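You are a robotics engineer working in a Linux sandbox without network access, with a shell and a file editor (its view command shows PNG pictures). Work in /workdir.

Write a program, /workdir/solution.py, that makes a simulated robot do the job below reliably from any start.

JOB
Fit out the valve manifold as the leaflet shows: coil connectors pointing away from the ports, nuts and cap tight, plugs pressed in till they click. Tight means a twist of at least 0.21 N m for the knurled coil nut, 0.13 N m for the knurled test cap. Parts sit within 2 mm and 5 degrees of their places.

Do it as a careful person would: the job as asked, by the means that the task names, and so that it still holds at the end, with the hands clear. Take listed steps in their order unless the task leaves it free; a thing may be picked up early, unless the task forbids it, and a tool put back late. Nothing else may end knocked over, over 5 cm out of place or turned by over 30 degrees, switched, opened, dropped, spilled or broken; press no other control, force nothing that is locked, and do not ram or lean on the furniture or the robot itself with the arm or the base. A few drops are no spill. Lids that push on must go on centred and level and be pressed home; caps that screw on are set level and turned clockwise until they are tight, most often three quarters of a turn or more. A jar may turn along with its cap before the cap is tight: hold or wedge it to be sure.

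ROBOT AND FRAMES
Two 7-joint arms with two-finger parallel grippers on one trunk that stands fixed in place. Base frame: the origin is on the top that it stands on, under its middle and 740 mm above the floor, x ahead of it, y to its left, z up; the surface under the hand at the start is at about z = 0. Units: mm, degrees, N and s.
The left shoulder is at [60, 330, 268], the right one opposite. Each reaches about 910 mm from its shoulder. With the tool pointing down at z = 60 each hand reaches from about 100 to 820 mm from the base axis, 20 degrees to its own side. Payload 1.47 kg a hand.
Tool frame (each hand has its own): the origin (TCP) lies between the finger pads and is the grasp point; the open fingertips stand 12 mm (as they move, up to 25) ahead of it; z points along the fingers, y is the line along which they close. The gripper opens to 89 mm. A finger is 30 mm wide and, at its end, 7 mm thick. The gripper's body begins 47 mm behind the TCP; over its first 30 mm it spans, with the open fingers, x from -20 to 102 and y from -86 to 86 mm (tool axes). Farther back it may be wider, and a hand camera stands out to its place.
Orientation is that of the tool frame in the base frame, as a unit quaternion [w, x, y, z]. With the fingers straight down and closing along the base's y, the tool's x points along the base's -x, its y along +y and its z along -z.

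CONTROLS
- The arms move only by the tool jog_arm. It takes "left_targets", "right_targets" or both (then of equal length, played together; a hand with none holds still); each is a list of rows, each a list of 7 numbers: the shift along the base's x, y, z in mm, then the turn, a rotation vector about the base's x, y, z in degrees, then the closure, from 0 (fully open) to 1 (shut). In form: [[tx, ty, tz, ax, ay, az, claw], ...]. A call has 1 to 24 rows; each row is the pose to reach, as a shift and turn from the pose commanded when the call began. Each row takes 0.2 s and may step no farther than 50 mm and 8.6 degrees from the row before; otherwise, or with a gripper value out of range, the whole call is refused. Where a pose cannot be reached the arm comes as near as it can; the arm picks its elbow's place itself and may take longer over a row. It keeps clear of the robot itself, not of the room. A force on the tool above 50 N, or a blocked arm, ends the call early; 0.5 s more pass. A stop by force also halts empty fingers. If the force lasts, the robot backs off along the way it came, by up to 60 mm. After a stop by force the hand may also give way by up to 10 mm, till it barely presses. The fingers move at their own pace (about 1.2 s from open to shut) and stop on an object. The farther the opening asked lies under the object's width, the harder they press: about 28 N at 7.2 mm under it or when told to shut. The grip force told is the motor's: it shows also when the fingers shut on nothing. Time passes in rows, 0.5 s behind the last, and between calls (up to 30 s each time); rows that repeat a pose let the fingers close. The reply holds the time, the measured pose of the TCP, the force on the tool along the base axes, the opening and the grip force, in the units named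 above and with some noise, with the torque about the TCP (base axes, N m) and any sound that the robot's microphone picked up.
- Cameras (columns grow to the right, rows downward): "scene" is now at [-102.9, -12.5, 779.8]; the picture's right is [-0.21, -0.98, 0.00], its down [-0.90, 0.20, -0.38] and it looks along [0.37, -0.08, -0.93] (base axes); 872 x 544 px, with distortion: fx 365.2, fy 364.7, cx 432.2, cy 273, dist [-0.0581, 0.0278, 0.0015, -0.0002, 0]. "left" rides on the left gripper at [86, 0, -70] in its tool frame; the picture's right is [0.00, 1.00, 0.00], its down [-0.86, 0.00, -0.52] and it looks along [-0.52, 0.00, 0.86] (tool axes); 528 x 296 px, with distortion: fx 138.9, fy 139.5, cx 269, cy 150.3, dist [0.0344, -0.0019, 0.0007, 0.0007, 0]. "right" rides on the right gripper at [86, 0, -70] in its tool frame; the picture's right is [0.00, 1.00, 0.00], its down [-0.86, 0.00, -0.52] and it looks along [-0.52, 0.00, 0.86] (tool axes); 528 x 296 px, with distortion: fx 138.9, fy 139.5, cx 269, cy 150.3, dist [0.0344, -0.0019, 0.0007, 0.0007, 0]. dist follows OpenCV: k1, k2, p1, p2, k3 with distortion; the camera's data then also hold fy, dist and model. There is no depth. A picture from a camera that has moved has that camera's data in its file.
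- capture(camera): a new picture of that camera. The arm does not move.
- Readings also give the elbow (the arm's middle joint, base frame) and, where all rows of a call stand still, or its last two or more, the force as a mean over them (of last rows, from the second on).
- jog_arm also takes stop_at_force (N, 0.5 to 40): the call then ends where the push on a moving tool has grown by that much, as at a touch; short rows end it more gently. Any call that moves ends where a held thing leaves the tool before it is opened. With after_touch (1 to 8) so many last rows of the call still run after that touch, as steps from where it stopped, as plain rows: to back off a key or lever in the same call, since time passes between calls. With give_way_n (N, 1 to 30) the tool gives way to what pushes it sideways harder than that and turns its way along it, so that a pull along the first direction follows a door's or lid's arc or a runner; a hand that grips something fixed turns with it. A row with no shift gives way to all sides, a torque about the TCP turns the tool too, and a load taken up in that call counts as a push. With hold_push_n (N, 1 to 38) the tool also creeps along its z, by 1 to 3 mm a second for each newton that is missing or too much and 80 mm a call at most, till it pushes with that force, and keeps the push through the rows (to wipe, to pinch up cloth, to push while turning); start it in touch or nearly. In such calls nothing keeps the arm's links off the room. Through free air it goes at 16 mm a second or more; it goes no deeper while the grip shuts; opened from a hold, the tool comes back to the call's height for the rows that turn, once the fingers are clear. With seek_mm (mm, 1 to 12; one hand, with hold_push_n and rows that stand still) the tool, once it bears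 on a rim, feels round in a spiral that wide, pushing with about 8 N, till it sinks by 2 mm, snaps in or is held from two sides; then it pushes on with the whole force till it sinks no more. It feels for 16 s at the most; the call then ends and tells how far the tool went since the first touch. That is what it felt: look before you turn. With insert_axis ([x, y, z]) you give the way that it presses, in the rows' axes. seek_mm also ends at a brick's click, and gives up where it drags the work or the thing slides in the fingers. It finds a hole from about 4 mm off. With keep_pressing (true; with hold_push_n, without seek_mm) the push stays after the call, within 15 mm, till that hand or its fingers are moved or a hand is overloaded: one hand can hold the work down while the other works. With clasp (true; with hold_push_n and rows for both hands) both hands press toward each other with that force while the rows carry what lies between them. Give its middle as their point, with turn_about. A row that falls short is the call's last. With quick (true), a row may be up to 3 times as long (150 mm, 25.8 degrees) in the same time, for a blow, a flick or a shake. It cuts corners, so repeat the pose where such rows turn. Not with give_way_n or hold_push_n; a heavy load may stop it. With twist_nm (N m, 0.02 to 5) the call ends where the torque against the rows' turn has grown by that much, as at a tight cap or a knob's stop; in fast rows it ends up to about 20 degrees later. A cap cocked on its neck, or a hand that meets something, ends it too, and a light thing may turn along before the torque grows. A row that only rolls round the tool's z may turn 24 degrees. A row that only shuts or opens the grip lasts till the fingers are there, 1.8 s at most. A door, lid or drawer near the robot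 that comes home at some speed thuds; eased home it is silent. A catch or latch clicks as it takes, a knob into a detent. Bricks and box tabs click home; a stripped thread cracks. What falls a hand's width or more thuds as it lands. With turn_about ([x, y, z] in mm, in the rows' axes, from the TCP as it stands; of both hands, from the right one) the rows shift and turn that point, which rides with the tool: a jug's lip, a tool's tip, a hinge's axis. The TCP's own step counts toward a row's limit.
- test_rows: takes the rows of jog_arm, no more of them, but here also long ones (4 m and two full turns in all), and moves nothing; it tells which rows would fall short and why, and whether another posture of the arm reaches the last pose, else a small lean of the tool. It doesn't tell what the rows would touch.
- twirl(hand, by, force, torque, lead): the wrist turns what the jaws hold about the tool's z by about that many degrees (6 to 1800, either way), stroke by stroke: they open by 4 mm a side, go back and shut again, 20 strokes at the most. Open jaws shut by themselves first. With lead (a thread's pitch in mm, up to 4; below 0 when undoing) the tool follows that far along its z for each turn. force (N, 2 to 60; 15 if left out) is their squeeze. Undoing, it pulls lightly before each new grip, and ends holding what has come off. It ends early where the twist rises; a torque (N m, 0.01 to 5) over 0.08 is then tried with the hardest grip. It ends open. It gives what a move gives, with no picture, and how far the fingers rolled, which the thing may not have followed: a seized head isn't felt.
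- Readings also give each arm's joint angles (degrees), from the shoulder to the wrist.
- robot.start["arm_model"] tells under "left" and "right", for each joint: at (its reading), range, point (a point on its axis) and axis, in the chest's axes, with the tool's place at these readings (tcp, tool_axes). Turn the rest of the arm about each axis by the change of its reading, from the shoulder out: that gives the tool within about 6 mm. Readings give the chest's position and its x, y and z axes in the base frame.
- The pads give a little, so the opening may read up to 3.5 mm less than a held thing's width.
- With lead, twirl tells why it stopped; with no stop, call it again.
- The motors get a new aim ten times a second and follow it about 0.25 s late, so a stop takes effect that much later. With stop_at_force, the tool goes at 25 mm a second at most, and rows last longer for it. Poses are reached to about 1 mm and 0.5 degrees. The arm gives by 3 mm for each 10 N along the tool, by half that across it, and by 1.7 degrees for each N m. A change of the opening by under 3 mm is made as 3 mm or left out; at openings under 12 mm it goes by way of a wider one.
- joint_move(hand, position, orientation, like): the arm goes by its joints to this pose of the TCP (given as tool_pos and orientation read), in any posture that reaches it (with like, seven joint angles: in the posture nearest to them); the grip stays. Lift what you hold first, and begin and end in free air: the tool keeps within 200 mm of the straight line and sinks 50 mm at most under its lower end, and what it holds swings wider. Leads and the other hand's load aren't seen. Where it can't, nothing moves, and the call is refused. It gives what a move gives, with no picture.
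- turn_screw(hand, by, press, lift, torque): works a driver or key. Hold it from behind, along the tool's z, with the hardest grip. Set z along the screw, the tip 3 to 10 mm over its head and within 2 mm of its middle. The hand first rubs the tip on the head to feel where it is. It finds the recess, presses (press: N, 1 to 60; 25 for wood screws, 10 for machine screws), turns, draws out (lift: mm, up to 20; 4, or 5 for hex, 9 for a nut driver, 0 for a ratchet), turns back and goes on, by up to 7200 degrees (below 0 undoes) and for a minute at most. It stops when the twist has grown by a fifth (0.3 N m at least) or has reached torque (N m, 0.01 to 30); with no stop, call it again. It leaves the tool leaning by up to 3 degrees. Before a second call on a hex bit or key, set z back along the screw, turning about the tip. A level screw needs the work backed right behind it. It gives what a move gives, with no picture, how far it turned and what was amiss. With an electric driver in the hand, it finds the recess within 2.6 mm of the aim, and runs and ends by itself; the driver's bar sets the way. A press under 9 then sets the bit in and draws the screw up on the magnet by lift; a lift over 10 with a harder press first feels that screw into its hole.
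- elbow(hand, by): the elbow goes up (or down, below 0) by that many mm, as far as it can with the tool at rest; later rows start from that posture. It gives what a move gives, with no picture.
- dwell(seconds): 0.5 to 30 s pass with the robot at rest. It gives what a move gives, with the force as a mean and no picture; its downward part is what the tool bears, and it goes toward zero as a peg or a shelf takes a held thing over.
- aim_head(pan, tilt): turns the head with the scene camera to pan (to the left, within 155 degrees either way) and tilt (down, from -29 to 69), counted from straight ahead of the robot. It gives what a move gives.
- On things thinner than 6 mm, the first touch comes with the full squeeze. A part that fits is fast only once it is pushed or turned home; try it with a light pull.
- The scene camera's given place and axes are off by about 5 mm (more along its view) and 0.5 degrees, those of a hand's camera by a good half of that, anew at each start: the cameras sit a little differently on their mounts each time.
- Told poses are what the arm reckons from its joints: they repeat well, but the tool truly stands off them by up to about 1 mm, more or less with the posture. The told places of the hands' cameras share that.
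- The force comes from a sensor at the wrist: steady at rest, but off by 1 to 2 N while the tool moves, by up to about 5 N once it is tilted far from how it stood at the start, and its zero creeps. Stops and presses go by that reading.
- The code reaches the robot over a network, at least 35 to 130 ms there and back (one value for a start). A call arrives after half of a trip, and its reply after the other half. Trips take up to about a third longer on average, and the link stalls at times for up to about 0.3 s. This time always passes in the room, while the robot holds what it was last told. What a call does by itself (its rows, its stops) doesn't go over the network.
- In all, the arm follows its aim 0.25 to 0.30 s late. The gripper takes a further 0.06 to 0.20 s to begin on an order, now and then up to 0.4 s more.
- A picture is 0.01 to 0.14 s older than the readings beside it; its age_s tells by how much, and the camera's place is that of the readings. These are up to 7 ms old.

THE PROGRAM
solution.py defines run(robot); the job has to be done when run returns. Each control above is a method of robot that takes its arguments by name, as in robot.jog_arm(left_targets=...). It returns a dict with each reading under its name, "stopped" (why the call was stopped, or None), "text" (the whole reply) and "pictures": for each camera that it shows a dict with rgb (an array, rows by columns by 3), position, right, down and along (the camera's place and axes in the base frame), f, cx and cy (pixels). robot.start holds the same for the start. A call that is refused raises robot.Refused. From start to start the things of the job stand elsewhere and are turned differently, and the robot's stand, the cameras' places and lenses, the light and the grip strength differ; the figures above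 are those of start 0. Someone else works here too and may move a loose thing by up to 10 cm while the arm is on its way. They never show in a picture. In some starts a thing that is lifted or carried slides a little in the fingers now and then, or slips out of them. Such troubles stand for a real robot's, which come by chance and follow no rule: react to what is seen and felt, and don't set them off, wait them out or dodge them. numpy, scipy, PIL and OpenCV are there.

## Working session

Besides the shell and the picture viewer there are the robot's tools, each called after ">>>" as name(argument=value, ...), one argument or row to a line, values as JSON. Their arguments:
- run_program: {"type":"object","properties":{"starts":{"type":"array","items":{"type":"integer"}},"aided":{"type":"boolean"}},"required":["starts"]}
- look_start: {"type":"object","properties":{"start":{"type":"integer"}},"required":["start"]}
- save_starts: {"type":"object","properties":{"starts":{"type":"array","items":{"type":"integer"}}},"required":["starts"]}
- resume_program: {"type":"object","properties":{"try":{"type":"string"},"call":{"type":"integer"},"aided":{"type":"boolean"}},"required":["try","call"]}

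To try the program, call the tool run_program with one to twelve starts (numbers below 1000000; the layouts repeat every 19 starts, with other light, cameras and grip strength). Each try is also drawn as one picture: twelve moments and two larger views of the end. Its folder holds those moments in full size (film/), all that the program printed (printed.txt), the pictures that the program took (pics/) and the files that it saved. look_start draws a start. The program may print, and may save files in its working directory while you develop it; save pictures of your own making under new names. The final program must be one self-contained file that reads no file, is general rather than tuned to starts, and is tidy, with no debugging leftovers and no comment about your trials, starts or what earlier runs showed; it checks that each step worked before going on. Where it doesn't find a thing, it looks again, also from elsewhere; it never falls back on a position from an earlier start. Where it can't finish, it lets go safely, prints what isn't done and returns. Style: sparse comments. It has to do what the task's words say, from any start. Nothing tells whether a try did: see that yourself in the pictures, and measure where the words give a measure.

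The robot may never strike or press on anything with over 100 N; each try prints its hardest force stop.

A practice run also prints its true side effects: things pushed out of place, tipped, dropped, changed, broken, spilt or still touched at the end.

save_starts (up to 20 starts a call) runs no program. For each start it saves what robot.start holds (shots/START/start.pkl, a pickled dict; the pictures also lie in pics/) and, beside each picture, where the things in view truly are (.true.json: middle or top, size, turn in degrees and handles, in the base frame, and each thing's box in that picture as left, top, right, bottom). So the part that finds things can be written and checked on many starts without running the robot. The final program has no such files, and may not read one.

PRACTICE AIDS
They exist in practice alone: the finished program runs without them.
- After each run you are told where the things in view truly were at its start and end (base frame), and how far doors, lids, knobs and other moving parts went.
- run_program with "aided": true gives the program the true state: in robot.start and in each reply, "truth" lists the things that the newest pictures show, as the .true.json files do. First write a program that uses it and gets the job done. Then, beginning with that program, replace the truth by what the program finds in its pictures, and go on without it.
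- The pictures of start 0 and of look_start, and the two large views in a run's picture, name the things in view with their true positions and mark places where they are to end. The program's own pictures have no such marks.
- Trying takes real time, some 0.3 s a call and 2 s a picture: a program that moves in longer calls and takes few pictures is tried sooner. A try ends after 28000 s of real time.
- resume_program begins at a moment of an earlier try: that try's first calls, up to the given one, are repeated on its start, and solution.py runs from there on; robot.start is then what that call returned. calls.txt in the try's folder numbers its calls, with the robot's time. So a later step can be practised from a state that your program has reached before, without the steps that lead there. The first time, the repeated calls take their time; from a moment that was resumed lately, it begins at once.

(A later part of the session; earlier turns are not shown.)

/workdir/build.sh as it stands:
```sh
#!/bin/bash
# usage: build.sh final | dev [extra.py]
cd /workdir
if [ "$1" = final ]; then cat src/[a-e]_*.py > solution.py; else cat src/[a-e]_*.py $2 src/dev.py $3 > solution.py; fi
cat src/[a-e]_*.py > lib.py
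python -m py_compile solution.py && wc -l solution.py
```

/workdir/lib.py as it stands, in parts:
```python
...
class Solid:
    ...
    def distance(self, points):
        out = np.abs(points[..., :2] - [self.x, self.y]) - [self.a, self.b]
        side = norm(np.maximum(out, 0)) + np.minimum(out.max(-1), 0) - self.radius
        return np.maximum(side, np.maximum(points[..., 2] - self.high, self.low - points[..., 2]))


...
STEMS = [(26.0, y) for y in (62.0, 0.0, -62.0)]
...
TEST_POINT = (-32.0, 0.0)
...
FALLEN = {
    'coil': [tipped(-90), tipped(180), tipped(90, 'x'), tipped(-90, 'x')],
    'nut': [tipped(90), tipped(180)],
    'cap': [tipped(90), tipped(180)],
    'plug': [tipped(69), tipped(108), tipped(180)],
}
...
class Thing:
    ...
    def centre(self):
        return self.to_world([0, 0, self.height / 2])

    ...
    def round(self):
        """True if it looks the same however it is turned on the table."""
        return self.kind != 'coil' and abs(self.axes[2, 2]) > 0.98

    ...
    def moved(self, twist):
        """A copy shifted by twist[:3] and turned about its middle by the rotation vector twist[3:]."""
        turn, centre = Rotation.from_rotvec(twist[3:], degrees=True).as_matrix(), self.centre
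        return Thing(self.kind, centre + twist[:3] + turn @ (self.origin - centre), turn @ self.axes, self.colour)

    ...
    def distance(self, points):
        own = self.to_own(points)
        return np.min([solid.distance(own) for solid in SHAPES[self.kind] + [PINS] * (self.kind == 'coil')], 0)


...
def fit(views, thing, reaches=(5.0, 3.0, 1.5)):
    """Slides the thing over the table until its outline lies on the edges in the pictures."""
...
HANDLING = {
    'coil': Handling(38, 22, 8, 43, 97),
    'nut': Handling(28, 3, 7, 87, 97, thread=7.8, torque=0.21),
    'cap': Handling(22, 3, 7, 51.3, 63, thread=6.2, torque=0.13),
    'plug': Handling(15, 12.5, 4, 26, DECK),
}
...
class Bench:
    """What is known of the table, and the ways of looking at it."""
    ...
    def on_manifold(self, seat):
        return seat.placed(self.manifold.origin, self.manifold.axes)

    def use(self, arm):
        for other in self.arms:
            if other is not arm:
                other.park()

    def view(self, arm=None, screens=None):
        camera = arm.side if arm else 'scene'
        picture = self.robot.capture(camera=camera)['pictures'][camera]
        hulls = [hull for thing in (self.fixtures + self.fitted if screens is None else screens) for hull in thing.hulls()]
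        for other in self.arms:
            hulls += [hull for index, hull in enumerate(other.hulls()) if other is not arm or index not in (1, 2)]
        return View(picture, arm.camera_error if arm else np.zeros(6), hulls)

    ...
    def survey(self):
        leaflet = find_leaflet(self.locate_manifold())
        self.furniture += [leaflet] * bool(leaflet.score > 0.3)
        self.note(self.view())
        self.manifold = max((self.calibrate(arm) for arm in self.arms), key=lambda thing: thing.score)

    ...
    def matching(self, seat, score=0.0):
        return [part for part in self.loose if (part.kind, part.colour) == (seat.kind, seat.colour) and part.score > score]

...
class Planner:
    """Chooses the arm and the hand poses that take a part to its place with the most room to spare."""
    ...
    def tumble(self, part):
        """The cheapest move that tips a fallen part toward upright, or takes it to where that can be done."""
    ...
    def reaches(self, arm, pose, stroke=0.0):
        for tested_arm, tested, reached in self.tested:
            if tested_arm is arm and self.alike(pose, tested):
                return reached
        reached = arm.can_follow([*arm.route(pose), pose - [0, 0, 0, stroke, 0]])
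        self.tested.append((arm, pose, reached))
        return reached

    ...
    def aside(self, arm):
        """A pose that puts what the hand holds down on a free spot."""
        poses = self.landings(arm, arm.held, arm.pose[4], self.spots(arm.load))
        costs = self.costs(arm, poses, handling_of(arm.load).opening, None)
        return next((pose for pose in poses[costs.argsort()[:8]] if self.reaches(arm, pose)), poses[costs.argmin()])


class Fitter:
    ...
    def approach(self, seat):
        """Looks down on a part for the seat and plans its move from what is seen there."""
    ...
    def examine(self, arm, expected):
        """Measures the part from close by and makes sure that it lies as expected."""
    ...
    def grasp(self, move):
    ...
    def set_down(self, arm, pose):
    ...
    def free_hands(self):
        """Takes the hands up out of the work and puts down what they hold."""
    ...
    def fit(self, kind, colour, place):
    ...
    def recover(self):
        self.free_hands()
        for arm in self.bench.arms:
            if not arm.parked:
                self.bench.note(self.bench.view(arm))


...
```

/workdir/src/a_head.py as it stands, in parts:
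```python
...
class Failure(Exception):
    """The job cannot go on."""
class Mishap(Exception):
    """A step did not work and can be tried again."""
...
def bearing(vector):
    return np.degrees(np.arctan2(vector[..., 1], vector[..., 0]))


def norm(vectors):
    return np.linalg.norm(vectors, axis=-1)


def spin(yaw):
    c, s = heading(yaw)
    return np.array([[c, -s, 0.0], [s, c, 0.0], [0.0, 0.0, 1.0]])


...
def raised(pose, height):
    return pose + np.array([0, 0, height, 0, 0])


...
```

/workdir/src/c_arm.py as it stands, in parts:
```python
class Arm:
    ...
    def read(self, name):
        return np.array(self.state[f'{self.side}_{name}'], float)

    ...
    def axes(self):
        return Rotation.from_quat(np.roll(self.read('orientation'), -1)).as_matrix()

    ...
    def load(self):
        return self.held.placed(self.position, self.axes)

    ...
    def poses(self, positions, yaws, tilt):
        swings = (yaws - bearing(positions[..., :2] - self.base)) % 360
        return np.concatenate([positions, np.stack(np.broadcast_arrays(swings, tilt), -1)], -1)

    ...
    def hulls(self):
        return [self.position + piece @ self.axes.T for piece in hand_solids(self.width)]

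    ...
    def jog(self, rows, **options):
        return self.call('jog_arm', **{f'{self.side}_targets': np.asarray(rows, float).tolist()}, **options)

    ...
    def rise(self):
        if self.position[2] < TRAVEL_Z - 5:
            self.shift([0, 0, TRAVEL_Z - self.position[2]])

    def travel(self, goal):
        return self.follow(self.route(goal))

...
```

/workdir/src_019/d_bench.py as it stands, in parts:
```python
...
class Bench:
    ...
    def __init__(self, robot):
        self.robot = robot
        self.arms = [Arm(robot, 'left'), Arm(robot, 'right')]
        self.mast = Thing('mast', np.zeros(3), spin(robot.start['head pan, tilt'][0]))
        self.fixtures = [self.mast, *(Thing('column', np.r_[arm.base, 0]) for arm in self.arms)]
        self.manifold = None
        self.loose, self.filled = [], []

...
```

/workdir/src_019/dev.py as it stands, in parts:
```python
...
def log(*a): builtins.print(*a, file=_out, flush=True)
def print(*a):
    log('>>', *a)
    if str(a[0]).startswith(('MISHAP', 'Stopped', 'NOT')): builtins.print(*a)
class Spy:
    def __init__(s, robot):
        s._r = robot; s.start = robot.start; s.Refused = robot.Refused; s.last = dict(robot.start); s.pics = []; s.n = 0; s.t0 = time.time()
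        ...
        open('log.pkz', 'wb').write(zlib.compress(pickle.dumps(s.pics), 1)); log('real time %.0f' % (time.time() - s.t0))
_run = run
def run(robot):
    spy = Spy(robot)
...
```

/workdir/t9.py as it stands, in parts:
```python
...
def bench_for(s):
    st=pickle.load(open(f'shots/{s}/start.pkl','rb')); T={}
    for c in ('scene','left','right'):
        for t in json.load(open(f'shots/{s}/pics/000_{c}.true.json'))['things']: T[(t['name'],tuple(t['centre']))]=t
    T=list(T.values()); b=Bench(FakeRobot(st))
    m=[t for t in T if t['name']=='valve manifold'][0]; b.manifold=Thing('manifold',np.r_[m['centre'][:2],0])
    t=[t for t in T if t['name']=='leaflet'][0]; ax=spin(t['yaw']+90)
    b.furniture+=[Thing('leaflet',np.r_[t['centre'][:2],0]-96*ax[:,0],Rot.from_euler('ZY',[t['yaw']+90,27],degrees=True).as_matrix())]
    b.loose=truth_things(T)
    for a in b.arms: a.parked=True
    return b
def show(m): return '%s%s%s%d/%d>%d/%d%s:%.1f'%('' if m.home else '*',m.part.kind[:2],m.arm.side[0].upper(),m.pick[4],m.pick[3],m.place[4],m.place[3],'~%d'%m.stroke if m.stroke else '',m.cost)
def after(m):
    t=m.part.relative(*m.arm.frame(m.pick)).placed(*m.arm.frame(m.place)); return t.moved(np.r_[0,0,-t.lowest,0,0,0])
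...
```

```bash
cd /workdir; python - <<'E'
import pickle
print({s:pickle.load(open(f'shots/{s}/start.pkl','rb'))['head pan, tilt'][0] for s in range(19)})
s=open('src/dev.py').read()
s=s.replace('''_run = run
''','''def posture(t): return 'up=%s yaw %.0f' % (np.round(t.axes[2], 2), bearing(t.axes[:, 1]) - 90)
def hook(cls, name, before=None, after=None):
    old = getattr(cls, name)
    def f(*a, **k):
        if before: before(*a, **k)
        r = old(*a, **k)
        if after: after(r, *a, **k)
        return r
    setattr(cls, name, f)
hook(Fitter, 'grasp', lambda s, m: print('move', m.part.kind, m.part.colour, m.arm.side, round(m.cost, 2), m.pick, m.place, m.stroke, m.home, '' if m.part.upright else posture(m.part)))
hook(Fitter, 'examine', after=lambda p, s, a, e: print('hover', p.kind, p.colour, '%.2f' % p.score, p.centre, posture(p), p.centre - e.centre))
hook(Bench, 'track_manifold', after=lambda r, s, a: print('track', s.manifold.score, s.manifold.origin, '%.1f' % s.manifold.yaw))
hook(Bench, 'calibrate', after=lambda r, s, a: print('calib', r.score, r.origin, '%.1f' % r.yaw, a.camera_error))
hook(Bench, 'note', after=lambda r, s, v: log('   loose', ' '.join('%s%s%s(%d,%d)%.2f' % (p.colour[:4], p.kind[:2], '' if p.upright else '~', *p.centre[:2], p.score) for p in s.loose)))
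for _n in ('slide', 'press', 'start_thread'):
    hook(Fitter, _n, lambda s, a, g, *r: print('touch', a.position - g[:3]), lambda r, s, a, g, *x: print('in', a.position - g[:3], a.heard))
hook(Fitter, 'tighten', after=lambda r, s, a, g, *x: print('tight', a.position - g[:3]))
def _init(s, *a): Exception.__init__(s, *a); print('MISHAP', *a)
Mishap.__init__ = _init
_run = run
''')
open('src/dev.py','w').write(s)
E
cat > x3.py <<'E'

def _look(F, arm, part):
    for z, dy in ((175, 0), (75, 0), (75, 90)):
        yaw = bearing(part.centre[:2] - arm.base) + 150 + dy
        arm.travel(arm.poses(np.r_[part.centre[:2], z], yaw, 0)); v = F.bench.view(arm)
        if z == 75: part = fit([v], part)
    arm.rise()
    return part

def _tip(F, part, line, angle):
    global hinge, handling_of
    oh, oo = hinge, handling_of
    hinge = lambda p: (line, angle)
    handling_of = lambda p: replace(HANDLING[p.kind], width=round(np.ptp(np.vstack(p.hulls()) @ line)))
    try:
        for _ in range(10):
            m = F.planner.tumble(part); F.bench.use(m.arm)
            if F.planner.reaches(m.arm, m.pick) and F.planner.reaches(m.arm, m.place): break
        F.grasp(m); F.set_down(m.arm, m.place)
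    finally: hinge, handling_of = oh, oo
    p = F.bench.loose.pop(); p = replace(_look(F, m.arm, p), colour=p.colour, score=1.0); F.bench.loose.append(p)
    return p

def _stage(F, kind):
    B = F.bench
    part = min((p for p in B.loose if p.kind == kind and p.score > .6), key=lambda p: abs(p.centre[0] - 330) + .2 * abs(p.centre[1]) - min(100, min(t.distance(p.centre) for t in B.fixtures + B.loose if t is not p)))
    others = [p.centre for p in B.loose if p is not part]
    B.matching = lambda seat, score=0.0: [p for p in Bench.matching(B, seat, score) if all(norm(p.centre - o) > 15 for o in others)]
    seat = B.on_manifold(Thing(kind, np.r_[STEMS[1] if kind in ('coil', 'nut') else TEST_POINT, HANDLING[kind].seat], colour=part.colour))
    return seat

def _right(F, seat):
    F.bench.upset.add(seat.kind)
    for _ in range(12):
        try:
            m = F.approach(seat)
            if m.part.upright:
                m.arm.travel(raised(m.pick, 45)); p = F.examine(m.arm, m.part); F.bench.loose.append(p); m.arm.rise()
                print('STANDS', p.kind); return p
            F.grasp(m); F.set_down(m.arm, m.place)
        except Mishap: F.recover()
    raise Failure('not righted')

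_job = run
def run(robot):
    exp = EXPERIMENTS.get(robot.start['head pan, tilt'][0])
    if not exp: return _job(robot)
    F = Fitter(robot); F.bench.survey(); rng = np.random.default_rng(int(abs(robot.start['head pan, tilt'][0]) * 10))
    for kind, how in exp:
        print('EXPERIMENT', kind, how)
        seat = _stage(F, kind)
        try:
            if how == 'drop':
                m = F.approach(seat); F.grasp(m); a = m.arm
                pose = F.planner.aside(a); a.travel(np.r_[pose[:2], rng.uniform(110, 175), pose[3:]])
                a.opening = a.width + 10
                a.jog([[0, 8 * i * rng.choice([-1, 1]) * 0 + 10 * i, 0, 0, 0, 0, a.claw] for i in range(1, 4)]); a.held = None
                F.bench.upset.add(kind); F.recover()
            else:
                F.bench.upset.clear(); p = F.approach(seat).part
                for i in range(how):
                    p = _tip(F, p, -p.axes[:, 1], 90)
                F.bench.upset.add(kind)
            _right(F, seat)
        except (Mishap, Failure) as e:
            print('EXPERIMENT FAILED', e); F.free_hands()
    F.bench.use(None)
E

```

```text
{0: -12.4, 1: -6.6, 2: 3.7, 3: 5.6, 4: 22.1, 5: -1.4, 6: 41.3, 7: -11.4, 8: -4.0, 9: 8.3, 10: -5.8, 11: 14.3, 12: 1.7, 13: 27.3, 14: 2.5, 15: 7.6, 16: 19.6, 17: -9.8, 18: 23.3}
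```

```bash
cd /workdir; sed -i 's/p = _tip(F, p, -p.axes\[:, 1\], 90)/p = _tip(F, p, np.cross([0, 0, 1], p.axes[:, 2]) \/ norm(p.axes[:2, 2]) if i else -p.axes[:, 1], 90)/' x3.py
cat >> x3.py <<'E'
EXPERIMENTS = {-12.4: [('coil', 2), ('coil', 'drop')], 1.7: [('nut', 2), ('nut', 'drop'), ('nut', 'drop')], 23.3: [('cap', 2), ('cap', 'drop'), ('cap', 'drop')],
               3.7: [('plug', 1), ('plug', 2), ('plug', 'drop'), ('plug', 'drop')]}
E
cat > t18.py <<'E'
from t9 import *
rng=np.random.default_rng(0)
for s in (10,12,6):
  b=bench_for(s); P=Planner(b)
  for kind in FALLEN:
    for ax in FALLEN[kind]:
        old=[p for p in b.loose if p.kind==kind]
        if not old: continue
        old=old[rng.integers(len(old))]; b.loose.remove(old)
        p=Thing(kind,old.origin,spin(rng.uniform(0,360))@ax); p=p.moved(np.r_[0,0,-p.lowest,0,0,0]); out=[]; t0=time.time(); c=p.centre
        for k in range(6):
            if p.axes[2,2]>.95: break
            b.loose.append(p); m=P.tumble(p); b.loose.remove(p)
            if np.isinf(m.cost): out.append('FAIL'); break
            out.append(show(m)); p=after(m)
        b.loose.append(old); print(s,kind,c,ax[2],' '.join(out),'%.0fs'%(time.time()-t0),flush=True)
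E
python t18.py; ./build.sh dev x3.py
```

```text
10 coil [399.5  170.42  18.97] [1. 0. 0.] *coL-38/123>51/180:0.0 0s
10 coil [ 31.85 106.49  22.  ] [-0.  0. -1.] *coR-25/101>-25/180:4.8 *coL-30/121>60/121:0.0 *coL0/123>0/180:4.0 *coL-30/180>60/209:0.0 3s
10 coil [404.85 322.8   18.97] [0. 1. 0.] *coL-30/115>60/150:0.7 *coL51/243>-38/179:0.0 1s
10 coil [408.24 211.03  18.97] [-0. -1.  0.] *coL0/167>0/180:4.0 *coL-38/179>52/151:0.0 *coL-38/240>52/180:0.0 2s
10 nut [ 383.97 -371.93   13.96] [-1.  0.  0.] *nuR-30/92>59/122:0.8 1s
10 nut [ 225. -369.    8.] [-0.  0. -1.] *nuR60/302>-30/180:0.9 *nuR-25/180>-25/180:4.0 *nuR51/180>-38/180:1.5 3s
10 cap [200.72 270.23  10.97] [-1.  0.  0.] *caR59/261>-30/152:0.9 1s
10 cap [192.  274.    9.5] [-0.  0. -1.] *caR60/216>-30/152:0.8 *caL-30/95>59/120:1.1 3s
10 plug [ 322.71 -427.38   11.6 ] [-0.93  0.    0.36] *plR-38/149>31/180:0.5 0s
10 plug [411.69 -70.71  10.75] [-0.95  0.   -0.31] *plL0/60>0/236:4.1 *plL57/238>-38/180:0.8 2s
10 plug [401.  -73.   11.5] [-0.  0. -1.] *plR-30/249>60/180:0.9 *plL59/72>-30/180:0.7 3s
12 coil [ 268.86 -114.78   18.97] [1. 0. 0.] *coR-30/263>59/236:0.3 1s
12 coil [376.69 157.39  22.  ] [-0.  0. -1.] *coR52/231>-38/125:0.0 *coR-25/124>-25/152:4.0 *coR52/150>-38/180:0.1 3s
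12 coil [ 293.49 -111.99   18.97] [0. 1. 0.] *coR-30/287>60/236:0.7 *coL-38/210>52/180:0.0 1s
12 coil [361.2  173.02  18.97] [-0. -1.  0.] *coL-30/251>60/150:0.1 *coL-38/240>52/151:0.0 1s
12 nut [150.17 133.97  13.96] [-1.  0.  0.] *nuL-30/129>59/151:2.3 0s
12 nut [ 346. -288.    8.] [-0.  0. -1.] *nuR60/260>-30/180:0.7 *nuR-25/180>-25/235:4.0 *nuR60/238>-30/180:0.9 6s
12 cap [354.93 392.34  10.97] [-1.  0.  0.] *caL59/123>-30/206:0.9 1s
12 cap [362.  386.    9.5] [-0.  0. -1.] *caL60/121>-30/206:0.8 *caL0/208>0/124:4.0 *caL60/120>-30/206:0.9 4s
12 plug [  53.66 -176.29   11.6 ] [-0.93  0.    0.36] *plR47/263>-22/180:0.3 1s
12 plug [ 433.6  -147.87   10.75] [-0.95  0.   -0.31] *plR57/209>-38/180:0.8 1s
12 plug [  43.  -175.    11.5] [-0.  0. -1.] *plL60/113>-30/205:0.6 *plL-25/208>-25/123:4.0 *plL60/121>-30/180:0.6 4s
6 coil [  3.72 473.63  18.97] [1. 0. 0.] *coL59/112>-30/180:0.8 1s
6 coil [245.15 609.51  22.  ] [-0.  0. -1.] *coL-38/202>52/180:0.0 *coL-38/180>52/180:0.0 1s
6 coil [265.59 617.64  18.97] [0. 1. 0.] *coL-38/235>52/180:0.0 *coL-38/91>52/180:0.0 1s
6 coil [ 16.3  468.22  18.97] [-0. -1.  0.] *coL-38/243>52/180:0.0 *coR-30/178>60/208:1.1 1s
6 nut [197.32   5.78  13.96] [-1.  0.  0.] *nuL-30/221>59/180:0.8 1s
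6 nut [190.   9.   8.] [-0.  0. -1.] *nuL60/150>-30/180:0.7 *nuL0/180>0/180:4.0 *nuR-30/266>59/209:0.8 5s
6 cap [328.44 441.87  10.97] [-1.  0.  0.] *caL0/183>0/208:4.2 *caL51/209>-38/180:1.2 1s
6 cap [337.  446.    9.5] [-0.  0. -1.] *caL60/136>-30/180:1.0 *caL59/180>-30/180:0.9 3s
6 plug [256.37 -28.86  11.6 ] [-0.93  0.    0.36] *plL47/183>-22/180:0.2 1s
6 plug [331.5  394.89  10.75] [-0.95  0.   -0.31] *plL-38/305>57/180:2.4 0s
6 plug [ 81.  -50.   11.5] [-0.  0. -1.] *plR60/223>-30/180:0.6 *plR0/180>0/180:4.0 *plR51/180>-38/180:0.8 5s
1489 solution.py
```

>>> run_program(
  starts=[0,12,18,2,10,4,14,3,5,9,15,17],
  aided=true,
)

```text
start 0: the program ran to its end; ended at 191 s after 92 calls; force stops 0; side effects: none; picture: runs/020_start0/film.png
truly, at the start (base frame, mm): solenoid coil middle [294.0, 136.0, 22.0], turned 17.0 degrees; solenoid coil middle [99.0, 155.0, 22.0], turned 155.0 degrees; solenoid coil middle [291.0, 238.0, 22.0], turned -46.0 degrees; knurled coil nut middle [229.0, 130.0, 8.0], turned -145.0 degrees; knurled coil nut middle [319.0, -258.0, 8.0], turned -179.0 degrees; knurled coil nut middle [420.0, -47.0, 8.0], turned 40.0 degrees; knurled test cap middle [160.0, 66.0, 10.0], turned 12.0 degrees; port plug middle [189.0, -341.0, 12.0], turned 144.0 degrees; port plug middle [370.0, -229.0, 12.0], turned -57.0 degrees; port plug middle [168.0, -222.0, 12.0], turned 148.0 degrees; port plug middle [158.0, -118.0, 12.0], turned 162.0 degrees; leaflet middle [582.0, -68.0, 133.0], turned -87.0 degrees; valve manifold middle [265.0, -50.0, 50.0], turned -90.0 degrees; insulating tape middle [600.0, -600.0, 10.0], turned -90.0 degrees; box of nitrile gloves middle [620.0, 480.0, 33.0], turned -84.0 degrees
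truly, at the end (base frame, mm): solenoid coil middle [376.0, 307.0, 22.0], turned 25.0 degrees; solenoid coil middle [99.0, 155.0, 22.0], turned 155.0 degrees; solenoid coil middle [347.0, 171.0, 22.0], turned -33.0 degrees; knurled coil nut middle [229.0, 130.0, 8.0], turned -145.0 degrees; knurled coil nut middle [319.0, -258.0, 8.0], turned -179.0 degrees; knurled coil nut middle [420.0, -47.0, 8.0], turned 40.0 degrees; knurled test cap middle [160.0, 66.0, 10.0], turned 12.0 degrees; port plug middle [189.0, -341.0, 12.0], turned 144.0 degrees; port plug middle [370.0, -229.0, 12.0], turned -57.0 degrees; port plug middle [168.0, -222.0, 12.0], turned 148.0 degrees; port plug middle [158.0, -118.0, 12.0], turned 162.0 degrees; insulating tape middle [600.0, -600.0, 10.0], turned -90.0 degrees; box of nitrile gloves middle [620.0, 480.0, 33.0], turned -84.0 degrees
MISHAP the fingers did not close on the part

start 12: the program ran to its end; ended at 372 s after 187 calls; force stops 0; side effects: none; picture: runs/020_start12/film.png
truly, at the start (base frame, mm): solenoid coil middle [385.0, 162.0, 22.0], turned -61.0 degrees; solenoid coil middle [382.0, 310.0, 22.0], turned -153.0 degrees; solenoid coil middle [291.0, -126.0, 22.0], turned -55.0 degrees; knurled coil nut middle [154.0, 141.0, 8.0], turned 138.0 degrees; knurled coil nut middle [438.0, -88.0, 8.0], turned 177.0 degrees; knurled coil nut middle [346.0, -288.0, 8.0], turned 7.0 degrees; knurled test cap middle [362.0, 386.0, 10.0], turned 22.0 degrees; port plug middle [115.0, 16.0, 12.0], turned 174.0 degrees; port plug middle [440.0, -139.0, 12.0], turned 36.0 degrees; port plug middle [43.0, -175.0, 12.0], turned -151.0 degrees; port plug middle [434.0, 42.0, 12.0], turned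 118.0 degrees; leaflet middle [584.0, 50.0, 133.0], turned -90.0 degrees; valve manifold middle [265.0, 50.0, 50.0], turned -90.0 degrees
truly, at the end (base frame, mm): solenoid coil middle [385.0, 162.0, 22.0], turned -61.0 degrees; solenoid coil middle [382.0, 310.0, 22.0], turned -153.0 degrees; solenoid coil middle [271.0, -219.0, 22.0], turned -63.0 degrees; knurled coil nut middle [154.0, 141.0, 8.0], turned 138.0 degrees; knurled coil nut middle [438.0, -88.0, 8.0], turned 177.0 degrees; knurled coil nut middle [380.0, -449.0, 8.0], turned 119.0 degrees; knurled test cap middle [362.0, 386.0, 10.0], turned 22.0 degrees; port plug middle [115.0, 16.0, 12.0], turned 174.0 degrees; port plug middle [440.0, -139.0, 12.0], turned 36.0 degrees; port plug middle [43.0, -175.0, 12.0], turned -151.0 degrees; port plug middle [434.0, 42.0, 12.0], turned 118.0 degrees; box of nitrile gloves middle [620.0, 580.0, 33.0], turned -84.0 degrees; insulating tape middle [600.0, -500.0, 10.0], turned -90.0 degrees
MISHAP the part is not where it was seen

start 18: the program ran to its end; ended at 907 s after 377 calls; force stops 0; side effects: none; picture: runs/020_start18/film.png
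truly, at the start (base frame, mm): solenoid coil middle [91.0, 108.0, 22.0], turned -168.0 degrees; solenoid coil middle [262.0, 318.0, 22.0], turned 146.0 degrees; solenoid coil middle [350.0, -14.0, 22.0], turned 169.0 degrees; knurled coil nut middle [362.0, 302.0, 8.0], turned -28.0 degrees; knurled coil nut middle [394.0, -92.0, 8.0], turned -51.0 degrees; knurled coil nut middle [162.0, 153.0, 8.0], turned 43.0 degrees; knurled test cap middle [401.0, 136.0, 10.0], turned 158.0 degrees; port plug middle [130.0, -143.0, 12.0], turned -158.0 degrees; port plug middle [142.0, -55.0, 12.0], turned -83.0 degrees; port plug middle [185.0, -61.0, 12.0], turned -104.0 degrees; port plug middle [290.0, -51.0, 12.0], turned 95.0 degrees; leaflet middle [578.0, 129.0, 133.0], turned -96.0 degrees; valve manifold middle [265.0, 150.0, 50.0], turned -90.0 degrees; insulating tape middle [600.0, -400.0, 10.0], turned -90.0 degrees
truly, at the end (base frame, mm): solenoid coil middle [91.0, 108.0, 22.0], turned -168.0 degrees; solenoid coil middle [262.0, 318.0, 22.0], turned 146.0 degrees; solenoid coil middle [350.0, -14.0, 22.0], turned 169.0 degrees; knurled coil nut middle [362.0, 302.0, 8.0], turned -28.0 degrees; knurled coil nut middle [394.0, -92.0, 8.0], turned -51.0 degrees; knurled coil nut middle [162.0, 153.0, 8.0], turned 43.0 degrees; knurled test cap middle [379.0, -269.0, 10.0], turned 55.0 degrees; port plug middle [130.0, -143.0, 12.0], turned -158.0 degrees; port plug middle [142.0, -55.0, 12.0], turned -83.0 degrees; port plug middle [185.0, -61.0, 12.0], turned -104.0 degrees; port plug middle [290.0, -51.0, 12.0], turned 95.0 degrees; box of nitrile gloves middle [620.0, 680.0, 33.0], turned -84.0 degrees; insulating tape middle [600.0, -400.0, 10.0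], turned -90.0 degrees
MISHAP the part lies otherwise than it seemed
MISHAP the part is not where it was seen
MISHAP no cap was found that a hand can take
MISHAP no cap was found that a hand can take
MISHAP no cap was found that a hand can take
MISHAP no cap was found that a hand can take
MISHAP no cap was found that a hand can take
MISHAP no cap was found that a hand can take
MISHAP no cap was found that a hand can take
MISHAP no cap was found that a hand can take
MISHAP no cap was found that a hand can take
MISHAP no cap was found that a hand can take
le "solution.py", line 1380, in _stage
    part = min((p for p in B.loose if p.kind == kind and p.score > .6), key=lambda p: abs(p.centre[0] - 330) + .2 * abs(p.centre[1]) - min(100, min(t.distance(p.centre) for t in B.fixtures + B.loose if t is not p)))
ValueError: min() iterable argument is empty

start 2: the program ran to its end; ended at 867 s after 400 calls; force stops 0; side effects: none; picture: runs/020_start2/film.png
truly, at the start (base frame, mm): solenoid coil middle [199.0, 344.0, 22.0], turned 76.0 degrees; solenoid coil middle [288.0, 144.0, 22.0], turned 91.0 degrees; solenoid coil middle [442.0, -48.0, 22.0], turned -79.0 degrees; knurled coil nut middle [386.0, -108.0, 8.0], turned 84.0 degrees; knurled coil nut middle [130.0, -159.0, 8.0], turned -7.0 degrees; knurled coil nut middle [355.0, -300.0, 8.0], turned 14.0 degrees; knurled test cap middle [424.0, 36.0, 10.0], turned 112.0 degrees; port plug middle [369.0, -1.0, 12.0], turned -29.0 degrees; port plug middle [104.0, -11.0, 12.0], turned -47.0 degrees; port plug middle [321.0, -445.0, 12.0], turned 157.0 degrees; port plug middle [363.0, 89.0, 12.0], turned 78.0 degrees; valve manifold middle [265.0, -50.0, 50.0], turned -90.0 degrees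; leaflet middle [588.0, -49.0, 133.0], turned -89.0 degrees; box of nitrile gloves middle [620.0, 480.0, 33.0], turned -84.0 degrees
truly, at the end (base frame, mm): solenoid coil middle [199.0, 344.0, 22.0], turned 76.0 degrees; solenoid coil middle [288.0, 144.0, 22.0], turned 91.0 degrees; solenoid coil middle [442.0, -48.0, 22.0], turned -79.0 degrees; knurled coil nut middle [386.0, -108.0, 8.0], turned 84.0 degrees; knurled coil nut middle [130.0, -159.0, 8.0], turned -7.0 degrees; knurled coil nut middle [355.0, -300.0, 8.0], turned 14.0 degrees; knurled test cap middle [424.0, 36.0, 10.0], turned 112.0 degrees; port plug middle [374.0, -395.0, 12.0], turned -165.0 degrees; port plug middle [104.0, -11.0, 12.0], turned -47.0 degrees; port plug middle [294.0, -452.0, 12.0], turned 154.0 degrees; port plug middle [257.0, -245.0, 12.0], turned -66.0 degrees; insulating tape middle [600.0, -600.0, 10.0], turned -90.0 degrees; box of nitrile gloves middle [620.0, 480.0, 33.0], turned -84.0 degrees
MISHAP the part lies otherwise than it seemed
MISHAP the part is not where it was seen
MISHAP the part lies otherwise than it seemed

start 10: the program ran to its end; ended at 1961 s after 824 calls; force stops 0; side effects: none; picture: runs/020_start10/film.png
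truly, at the start (base frame, mm): solenoid coil middle [429.0, 340.0, 22.0], turned -24.0 degrees; solenoid coil middle [26.0, 99.0, 22.0], turned 142.0 degrees; solenoid coil middle [405.0, 197.0, 22.0], turned -60.0 degrees; knurled coil nut middle [52.0, -192.0, 8.0], turned 22.0 degrees; knurled coil nut middle [385.0, -364.0, 8.0], turned -4.0 degrees; knurled coil nut middle [225.0, -369.0, 8.0], turned 165.0 degrees; knurled test cap middle [192.0, 274.0, 10.0], turned 167.0 degrees; port plug middle [401.0, -73.0, 12.0], turned -21.0 degrees; port plug middle [264.0, -216.0, 12.0], turned -116.0 degrees; port plug middle [316.0, -419.0, 12.0], turned -54.0 degrees; port plug middle [350.0, -277.0, 12.0], turned -126.0 degrees; leaflet middle [587.0, -58.0, 133.0], turned -94.0 degrees; valve manifold middle [265.0, -50.0, 50.0], turned -90.0 degrees
truly, at the end (base frame, mm): solenoid coil middle [300.0, -113.0, 65.0], turned -92.0 degrees; solenoid coil middle [300.0, -50.0, 65.0], turned -89.0 degrees; solenoid coil middle [300.0, 12.0, 65.0], turned -90.0 degrees; knurled coil nut middle [291.0, -112.0, 95.0], turned -26.0 degrees; knurled coil nut middle [291.0, 12.0, 95.0], turned 63.0 degrees; knurled coil nut middle [291.0, -50.0, 95.0], turned -18.0 degrees; knurled test cap middle [394.0, 125.0, 10.0], turned 60.0 degrees; port plug middle [401.0, -73.0, 12.0], turned -21.0 degrees; port plug middle [264.0, -216.0, 12.0], turned -116.0 degrees; port plug middle [316.0, -419.0, 12.0], turned -54.0 degrees; port plug middle [350.0, -277.0, 12.0], turned -126.0 degrees; insulating tape middle [600.0, -600.0, 10.0], turned -90.0 degrees; box of nitrile gloves middle [620.0, 480.0, 33.0], turned -84.0 degrees
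MISHAP the part is not where it was seen
MISHAP the thread did not catch
MISHAP the hand did not get down to the part
MISHAP the part slipped out of the fingers
MISHAP the hand did not get to its place
MISHAP the part is not where it was seen
MISHAP the thread did not catch
MISHAP the part slipped out of the fingers
MISHAP the part is not where it was seen
MISHAP the part slipped out of the fingers
MISHAP the part is not where it was seen
MISHAP the part lies otherwise than it seemed
MISHAP the part slipped out of the fingers
MISHAP the part is not where it was seen
MISHAP no cap was found that a hand can take
MISHAP no cap was found that a hand can take
MISHAP no cap was found that a hand can take
MISHAP no cap was found that a hand can take
MISHAP no cap was found that a hand can take
MISHAP no cap was found that a hand can take
Stopped: no cap was found that a hand can take. Not done: yellow cap, red plug, blue plug, yellow plug, yellow plug

start 4: the program ran to its end; ended at 1494 s after 692 calls; force stops 15, the hardest at 50 N; side effects: none; picture: runs/020_start4/film.png
truly, at the start (base frame, mm): solenoid coil middle [216.0, 433.0, 22.0], turned 140.0 degrees; solenoid coil middle [117.0, 201.0, 22.0], turned 134.0 degrees; solenoid coil middle [402.0, 183.0, 22.0], turned -26.0 degrees; knurled coil nut middle [142.0, 73.0, 8.0], turned 48.0 degrees; knurled coil nut middle [376.0, -160.0, 8.0], turned -5.0 degrees; knurled coil nut middle [266.0, -54.0, 8.0], turned -101.0 degrees; knurled test cap middle [286.0, 414.0, 10.0], turned -108.0 degrees; port plug middle [404.0, 49.0, 12.0], turned 145.0 degrees; port plug middle [74.0, 102.0, 12.0], turned 12.0 degrees; port plug middle [77.0, -36.0, 12.0], turned 117.0 degrees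; port plug middle [86.0, -115.0, 12.0], turned -146.0 degrees; leaflet middle [564.0, 194.0, 133.0], turned -85.0 degrees; valve manifold middle [265.0, 150.0, 50.0], turned -90.0 degrees
truly, at the end (base frame, mm): solenoid coil middle [301.0, 88.0, 65.0], turned -90.0 degrees; solenoid coil middle [301.0, 150.0, 65.0], turned -89.0 degrees; solenoid coil middle [301.0, 212.0, 65.0], turned -89.0 degrees; knurled coil nut middle [291.0, 88.0, 95.0], turned -159.0 degrees; knurled coil nut middle [291.0, 212.0, 95.0], turned 93.0 degrees; knurled coil nut middle [291.0, 150.0, 95.0], turned -8.0 degrees; knurled test cap middle [233.0, 150.0, 61.0], turned -127.0 degrees; port plug middle [233.0, 224.0, 38.0], turned 153.0 degrees; port plug middle [233.0, 189.0, 38.0], turned 75.0 degrees; port plug middle [233.0, 111.0, 38.0], turned 151.0 degrees; port plug middle [381.0, -29.0, 12.0], turned 25.0 degrees; box of nitrile gloves middle [620.0, 680.0, 33.0], turned -84.0 degrees; insulating tape middle [600.0, -400.0, 10.0], turned -90.0 degrees
MISHAP the hand did not get to its place
MISHAP the hand did not get to its place
MISHAP the hand did not get to its place
MISHAP the hand did not get to its place
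MISHAP the hand did not get to its place
MISHAP the hand did not get to its place
MISHAP the hand did not get to its place
MISHAP the hand did not get to its place
MISHAP the hand did not get to its place
MISHAP the hand did not get to its place
MISHAP the hand did not get to its place
MISHAP the hand did not get to its place
MISHAP the hand did not get to its place
MISHAP the hand did not get to its place
MISHAP the hand did not get to its place
MISHAP the hand did not get to its place
Stopped: the hand did not get to its place. Not done: yellow plug

start 14: the program ran to its end; ended at 1628 s after 615 calls; force stops 0; side effects: none; picture: runs/020_start14/film.png
truly, at the start (base frame, mm): solenoid coil middle [397.0, 162.0, 22.0], turned -22.0 degrees; solenoid coil middle [217.0, 223.0, 22.0], turned 115.0 degrees; solenoid coil middle [102.0, -13.0, 22.0], turned 175.0 degrees; knurled coil nut middle [129.0, -267.0, 8.0], turned 177.0 degrees; knurled coil nut middle [380.0, -14.0, 8.0], turned 10.0 degrees; knurled coil nut middle [83.0, -154.0, 8.0], turned 29.0 degrees; knurled test cap middle [331.0, 218.0, 10.0], turned 100.0 degrees; port plug middle [241.0, -200.0, 12.0], turned -8.0 degrees; port plug middle [365.0, -82.0, 12.0], turned 94.0 degrees; port plug middle [172.0, -158.0, 12.0], turned 29.0 degrees; port plug middle [218.0, -108.0, 12.0], turned 49.0 degrees; leaflet middle [588.0, 91.0, 133.0], turned -87.0 degrees; valve manifold middle [265.0, 50.0, 50.0], turned -90.0 degrees
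truly, at the end (base frame, mm): solenoid coil middle [300.0, 112.0, 65.0], turned -91.0 degrees; solenoid coil middle [301.0, 50.0, 65.0], turned -90.0 degrees; solenoid coil middle [301.0, -12.0, 65.0], turned -91.0 degrees; knurled coil nut middle [129.0, -267.0, 8.0], turned 177.0 degrees; knurled coil nut middle [291.0, 112.0, 95.0], turned -177.0 degrees; knurled coil nut middle [291.0, 50.0, 95.0], turned 77.0 degrees; knurled test cap middle [331.0, 218.0, 10.0], turned 100.0 degrees; port plug middle [241.0, -200.0, 12.0], turned -8.0 degrees; port plug middle [365.0, -82.0, 12.0], turned 94.0 degrees; port plug middle [172.0, -158.0, 12.0], turned 29.0 degrees; port plug middle [218.0, -108.0, 12.0], turned 49.0 degrees; box of nitrile gloves middle [620.0, 580.0, 33.0], turned -84.0 degrees; insulating tape middle [600.0, -500.0, 10.0], turned -90.0 degrees
MISHAP the part slipped out of the fingers
MISHAP the part lies otherwise than it seemed
MISHAP the part lies otherwise than it seemed
MISHAP no nut was found that a hand can take
MISHAP the part is not where it was seen
MISHAP the part is not where it was seen
MISHAP the part is not where it was seen
MISHAP the part is not where it was seen
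MISHAP the part is not where it was seen
MISHAP the part is not where it was seen
MISHAP the part is not where it was seen
MISHAP the part is not where it was seen
MISHAP the part is not where it was seen
MISHAP the part is not where it was seen
MISHAP the part is not where it was seen
MISHAP the part is not where it was seen
MISHAP the part is not where it was seen
MISHAP the part is not where it was seen
MISHAP the part is not where it was seen
Stopped: the part is not where it was seen. Not done: grey nut, yellow cap, red plug, blue plug, yellow plug, yellow plug

start 3: the program ran to its end; ended at 882 s after 368 calls; force stops 0; side effects: none; picture: runs/020_start3/film.png
truly, at the start (base frame, mm): solenoid coil middle [101.0, 122.0, 22.0], turned 79.0 degrees; solenoid coil middle [409.0, 152.0, 22.0], turned -122.0 degrees; solenoid coil middle [274.0, 373.0, 22.0], turned -157.0 degrees; knurled coil nut middle [231.0, -250.0, 8.0], turned 173.0 degrees; knurled coil nut middle [369.0, -172.0, 8.0], turned -107.0 degrees; knurled coil nut middle [431.0, -235.0, 8.0], turned -64.0 degrees; knurled test cap middle [315.0, 286.0, 10.0], turned 144.0 degrees; port plug middle [161.0, -302.0, 12.0], turned -178.0 degrees; port plug middle [312.0, -314.0, 12.0], turned 23.0 degrees; port plug middle [113.0, 39.0, 12.0], turned 15.0 degrees; port plug middle [263.0, -102.0, 12.0], turned 146.0 degrees; leaflet middle [577.0, -9.0, 133.0], turned -88.0 degrees; valve manifold middle [265.0, 50.0, 50.0], turned -90.0 degrees
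truly, at the end (base frame, mm): solenoid coil middle [300.0, -12.0, 65.0], turned -90.0 degrees; solenoid coil middle [300.0, 50.0, 65.0], turned -90.0 degrees; solenoid coil middle [301.0, 112.0, 65.0], turned -90.0 degrees; knurled coil nut middle [291.0, -12.0, 95.0], turned -73.0 degrees; knurled coil nut middle [291.0, 112.0, 95.0], turned -20.0 degrees; knurled coil nut middle [291.0, 50.0, 95.0], turned 31.0 degrees; knurled test cap middle [233.0, 50.0, 61.0], turned 155.0 degrees; port plug middle [233.0, 124.0, 38.0], turned -37.0 degrees; port plug middle [233.0, 89.0, 38.0], turned 73.0 degrees; port plug middle [233.0, -24.0, 38.0], turned 105.0 degrees; port plug middle [233.0, 11.0, 38.0], turned 132.0 degrees; box of nitrile gloves middle [620.0, 580.0, 33.0], turned -84.0 degrees; insulating tape middle [600.0, -500.0, 10.0], turned -90.0 degrees
MISHAP the part is not where it was seen

start 5: the program ran to its end; ended at 854 s after 358 calls; force stops 0; side effects: none; picture: runs/020_start5/film.png
truly, at the start (base frame, mm): solenoid coil middle [371.0, 242.0, 22.0], turned -8.0 degrees; solenoid coil middle [124.0, 148.0, 22.0], turned 142.0 degrees; solenoid coil middle [393.0, 338.0, 22.0], turned -149.0 degrees; knurled coil nut middle [427.0, -14.0, 8.0], turned -68.0 degrees; knurled coil nut middle [261.0, -247.0, 8.0], turned 62.0 degrees; knurled coil nut middle [140.0, -67.0, 8.0], turned 130.0 degrees; knurled test cap middle [262.0, 212.0, 10.0], turned 135.0 degrees; port plug middle [231.0, -184.0, 12.0], turned 123.0 degrees; port plug middle [113.0, -15.0, 12.0], turned 118.0 degrees; port plug middle [384.0, -126.0, 12.0], turned 28.0 degrees; port plug middle [158.0, -263.0, 12.0], turned 128.0 degrees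; leaflet middle [593.0, -30.0, 133.0], turned -92.0 degrees; valve manifold middle [265.0, 50.0, 50.0], turned -90.0 degrees
truly, at the end (base frame, mm): solenoid coil middle [300.0, 112.0, 65.0], turned -89.0 degrees; solenoid coil middle [300.0, 50.0, 65.0], turned -91.0 degrees; solenoid coil middle [300.0, -12.0, 65.0], turned -91.0 degrees; knurled coil nut middle [291.0, 50.0, 95.0], turned 67.0 degrees; knurled coil nut middle [291.0, 112.0, 95.0], turned -155.0 degrees; knurled coil nut middle [291.0, -12.0, 95.0], turned -135.0 degrees; knurled test cap middle [233.0, 50.0, 61.0], turned 170.0 degrees; port plug middle [233.0, 124.0, 38.0], turned 145.0 degrees; port plug middle [233.0, 89.0, 38.0], turned -51.0 degrees; port plug middle [233.0, 11.0, 38.0], turned 21.0 degrees; port plug middle [233.0, -24.0, 38.0], turned 140.0 degrees; box of nitrile gloves middle [620.0, 580.0, 33.0], turned -84.0 degrees; insulating tape middle [600.0, -500.0, 10.0], turned -90.0 degrees
MISHAP the part is not where it was seen

start 9: the program ran to its end; ended at 883 s after 374 calls; force stops 0; side effects: none; picture: runs/020_start9/film.png
truly, at the start (base frame, mm): solenoid coil middle [319.0, 322.0, 22.0], turned 24.0 degrees; solenoid coil middle [117.0, 70.0, 22.0], turned 96.0 degrees; solenoid coil middle [424.0, 304.0, 22.0], turned -49.0 degrees; knurled coil nut middle [274.0, -173.0, 8.0], turned 149.0 degrees; knurled coil nut middle [442.0, 60.0, 8.0], turned -136.0 degrees; knurled coil nut middle [89.0, -143.0, 8.0], turned -98.0 degrees; knurled test cap middle [164.0, 193.0, 10.0], turned -84.0 degrees; port plug middle [305.0, -228.0, 12.0], turned 154.0 degrees; port plug middle [108.0, -14.0, 12.0], turned -132.0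 degrees; port plug middle [355.0, -312.0, 12.0], turned 27.0 degrees; port plug middle [141.0, -205.0, 12.0], turned 132.0 degrees; leaflet middle [599.0, 158.0, 133.0], turned -89.0 degrees; valve manifold middle [265.0, 50.0, 50.0], turned -90.0 degrees
truly, at the end (base frame, mm): solenoid coil middle [300.0, 112.0, 65.0], turned -90.0 degrees; solenoid coil middle [301.0, 50.0, 65.0], turned -91.0 degrees; solenoid coil middle [301.0, -12.0, 65.0], turned -91.0 degrees; knurled coil nut middle [291.0, 112.0, 95.0], turned -111.0 degrees; knurled coil nut middle [291.0, 50.0, 95.0], turned 89.0 degrees; knurled coil nut middle [291.0, -12.0, 95.0], turned 16.0 degrees; knurled test cap middle [233.0, 50.0, 61.0], turned -27.0 degrees; port plug middle [233.0, 124.0, 38.0], turned 170.0 degrees; port plug middle [233.0, 89.0, 38.0], turned 102.0 degrees; port plug middle [233.0, 11.0, 38.0], turned 86.0 degrees; port plug middle [233.0, -24.0, 38.0], turned -153.0 degrees; box of nitrile gloves middle [620.0, 580.0, 33.0], turned -84.0 degrees; insulating tape middle [600.0, -500.0, 10.0], turned -90.0 degrees
MISHAP the fingers did not close on the part

start 15: the program ran to its end; ended at 1724 s after 729 calls; force stops 0; side effects: none; picture: runs/020_start15/film.png
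truly, at the start (base frame, mm): solenoid coil middle [251.0, 314.0, 22.0], turned 69.0 degrees; solenoid coil middle [338.0, 531.0, 22.0], turned 173.0 degrees; solenoid coil middle [414.0, 175.0, 22.0], turned -88.0 degrees; knurled coil nut middle [84.0, -32.0, 8.0], turned 130.0 degrees; knurled coil nut middle [194.0, -239.0, 8.0], turned 41.0 degrees; knurled coil nut middle [107.0, -149.0, 8.0], turned -146.0 degrees; knurled test cap middle [324.0, 303.0, 10.0], turned -79.0 degrees; port plug middle [203.0, -108.0, 12.0], turned -109.0 degrees; port plug middle [409.0, 76.0, 12.0], turned -84.0 degrees; port plug middle [306.0, -18.0, 12.0], turned 140.0 degrees; port plug middle [118.0, 25.0, 12.0], turned 72.0 degrees; leaflet middle [600.0, 151.0, 133.0], turned -88.0 degrees; valve manifold middle [265.0, 150.0, 50.0], turned -90.0 degrees
truly, at the end (base frame, mm): solenoid coil middle [300.0, 88.0, 65.0], turned -90.0 degrees; solenoid coil middle [300.0, 150.0, 65.0], turned -90.0 degrees; solenoid coil middle [300.0, 212.0, 65.0], turned -90.0 degrees; knurled coil nut middle [291.0, 150.0, 95.0], turned 164.0 degrees; knurled coil nut middle [291.0, 212.0, 95.0], turned 178.0 degrees; knurled coil nut middle [494.0, -28.0, 8.0], turned 63.0 degrees; knurled test cap middle [324.0, 303.0, 10.0], turned -79.0 degrees; port plug middle [203.0, -108.0, 12.0], turned -109.0 degrees; port plug middle [409.0, 76.0, 12.0], turned -84.0 degrees; port plug middle [306.0, -18.0, 12.0], turned 140.0 degrees; port plug middle [118.0, 25.0, 12.0], turned 72.0 degrees; box of nitrile gloves middle [620.0, 680.0, 33.0], turned -84.0 degrees; insulating tape middle [600.0, -400.0, 10.0], turned -90.0 degrees
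MISHAP the part is not where it was seen
MISHAP the part is not where it was seen
MISHAP the part is not where it was seen
MISHAP the part slipped out of the fingers
MISHAP the part is not where it was seen
MISHAP the part slipped out of the fingers
MISHAP the part is not where it was seen
MISHAP the part is not where it was seen
MISHAP the part is not where it was seen
MISHAP the part is not where it was seen
MISHAP the part is not where it was seen
MISHAP the part is not where it was seen
MISHAP the part is not where it was seen
MISHAP the part is not where it was seen
MISHAP the part is not where it was seen
MISHAP the part is not where it was seen
MISHAP the part is not where it was seen
MISHAP the part is not where it was seen
MISHAP the part is not where it was seen
MISHAP the part is not where it was seen
MISHAP the part is not where it was seen
MISHAP the part is not where it was seen
Stopped: the part is not where it was seen. Not done: grey nut, yellow cap, red plug, blue plug, yellow plug, yellow plug

start 17: the program ran to its end; ended at 955 s after 392 calls; force stops 0; side effects: none; picture: runs/020_start17/film.png
truly, at the start (base frame, mm): solenoid coil middle [302.0, 128.0, 22.0], turned -10.0 degrees; solenoid coil middle [100.0, 205.0, 22.0], turned -103.0 degrees; solenoid coil middle [367.0, 217.0, 22.0], turned -26.0 degrees; knurled coil nut middle [125.0, -1.0, 8.0], turned 2.0 degrees; knurled coil nut middle [202.0, -223.0, 8.0], turned -11.0 degrees; knurled coil nut middle [383.0, -223.0, 8.0], turned -5.0 degrees; knurled test cap middle [371.0, -29.0, 10.0], turned -13.0 degrees; port plug middle [260.0, -326.0, 12.0], turned 13.0 degrees; port plug middle [417.0, -160.0, 12.0], turned 87.0 degrees; port plug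 middle [393.0, -92.0, 12.0], turned 125.0 degrees; port plug middle [330.0, -364.0, 12.0], turned -151.0 degrees; leaflet middle [567.0, -58.0, 133.0], turned -90.0 degrees; valve manifold middle [265.0, -50.0, 50.0], turned -90.0 degrees; insulating tape middle [600.0, -600.0, 10.0], turned -90.0 degrees
truly, at the end (base frame, mm): solenoid coil middle [300.0, -113.0, 65.0], turned -90.0 degrees; solenoid coil middle [300.0, -50.0, 65.0], turned -91.0 degrees; solenoid coil middle [300.0, 12.0, 65.0], turned -89.0 degrees; knurled coil nut middle [291.0, -112.0, 95.0], turned 37.0 degrees; knurled coil nut middle [291.0, -50.0, 95.0], turned 75.0 degrees; knurled coil nut middle [291.0, 12.0, 95.0], turned 102.0 degrees; knurled test cap middle [233.0, -50.0, 61.0], turned 50.0 degrees; port plug middle [233.0, 24.0, 38.0], turned 53.0 degrees; port plug middle [233.0, -11.0, 38.0], turned -113.0 degrees; port plug middle [233.0, -89.0, 38.0], turned 179.0 degrees; port plug middle [233.0, -124.0, 38.0], turned -93.0 degrees; insulating tape middle [600.0, -600.0, 10.0], turned -90.0 degrees; box of nitrile gloves middle [620.0, 480.0, 33.0], turned -84.0 degrees
```

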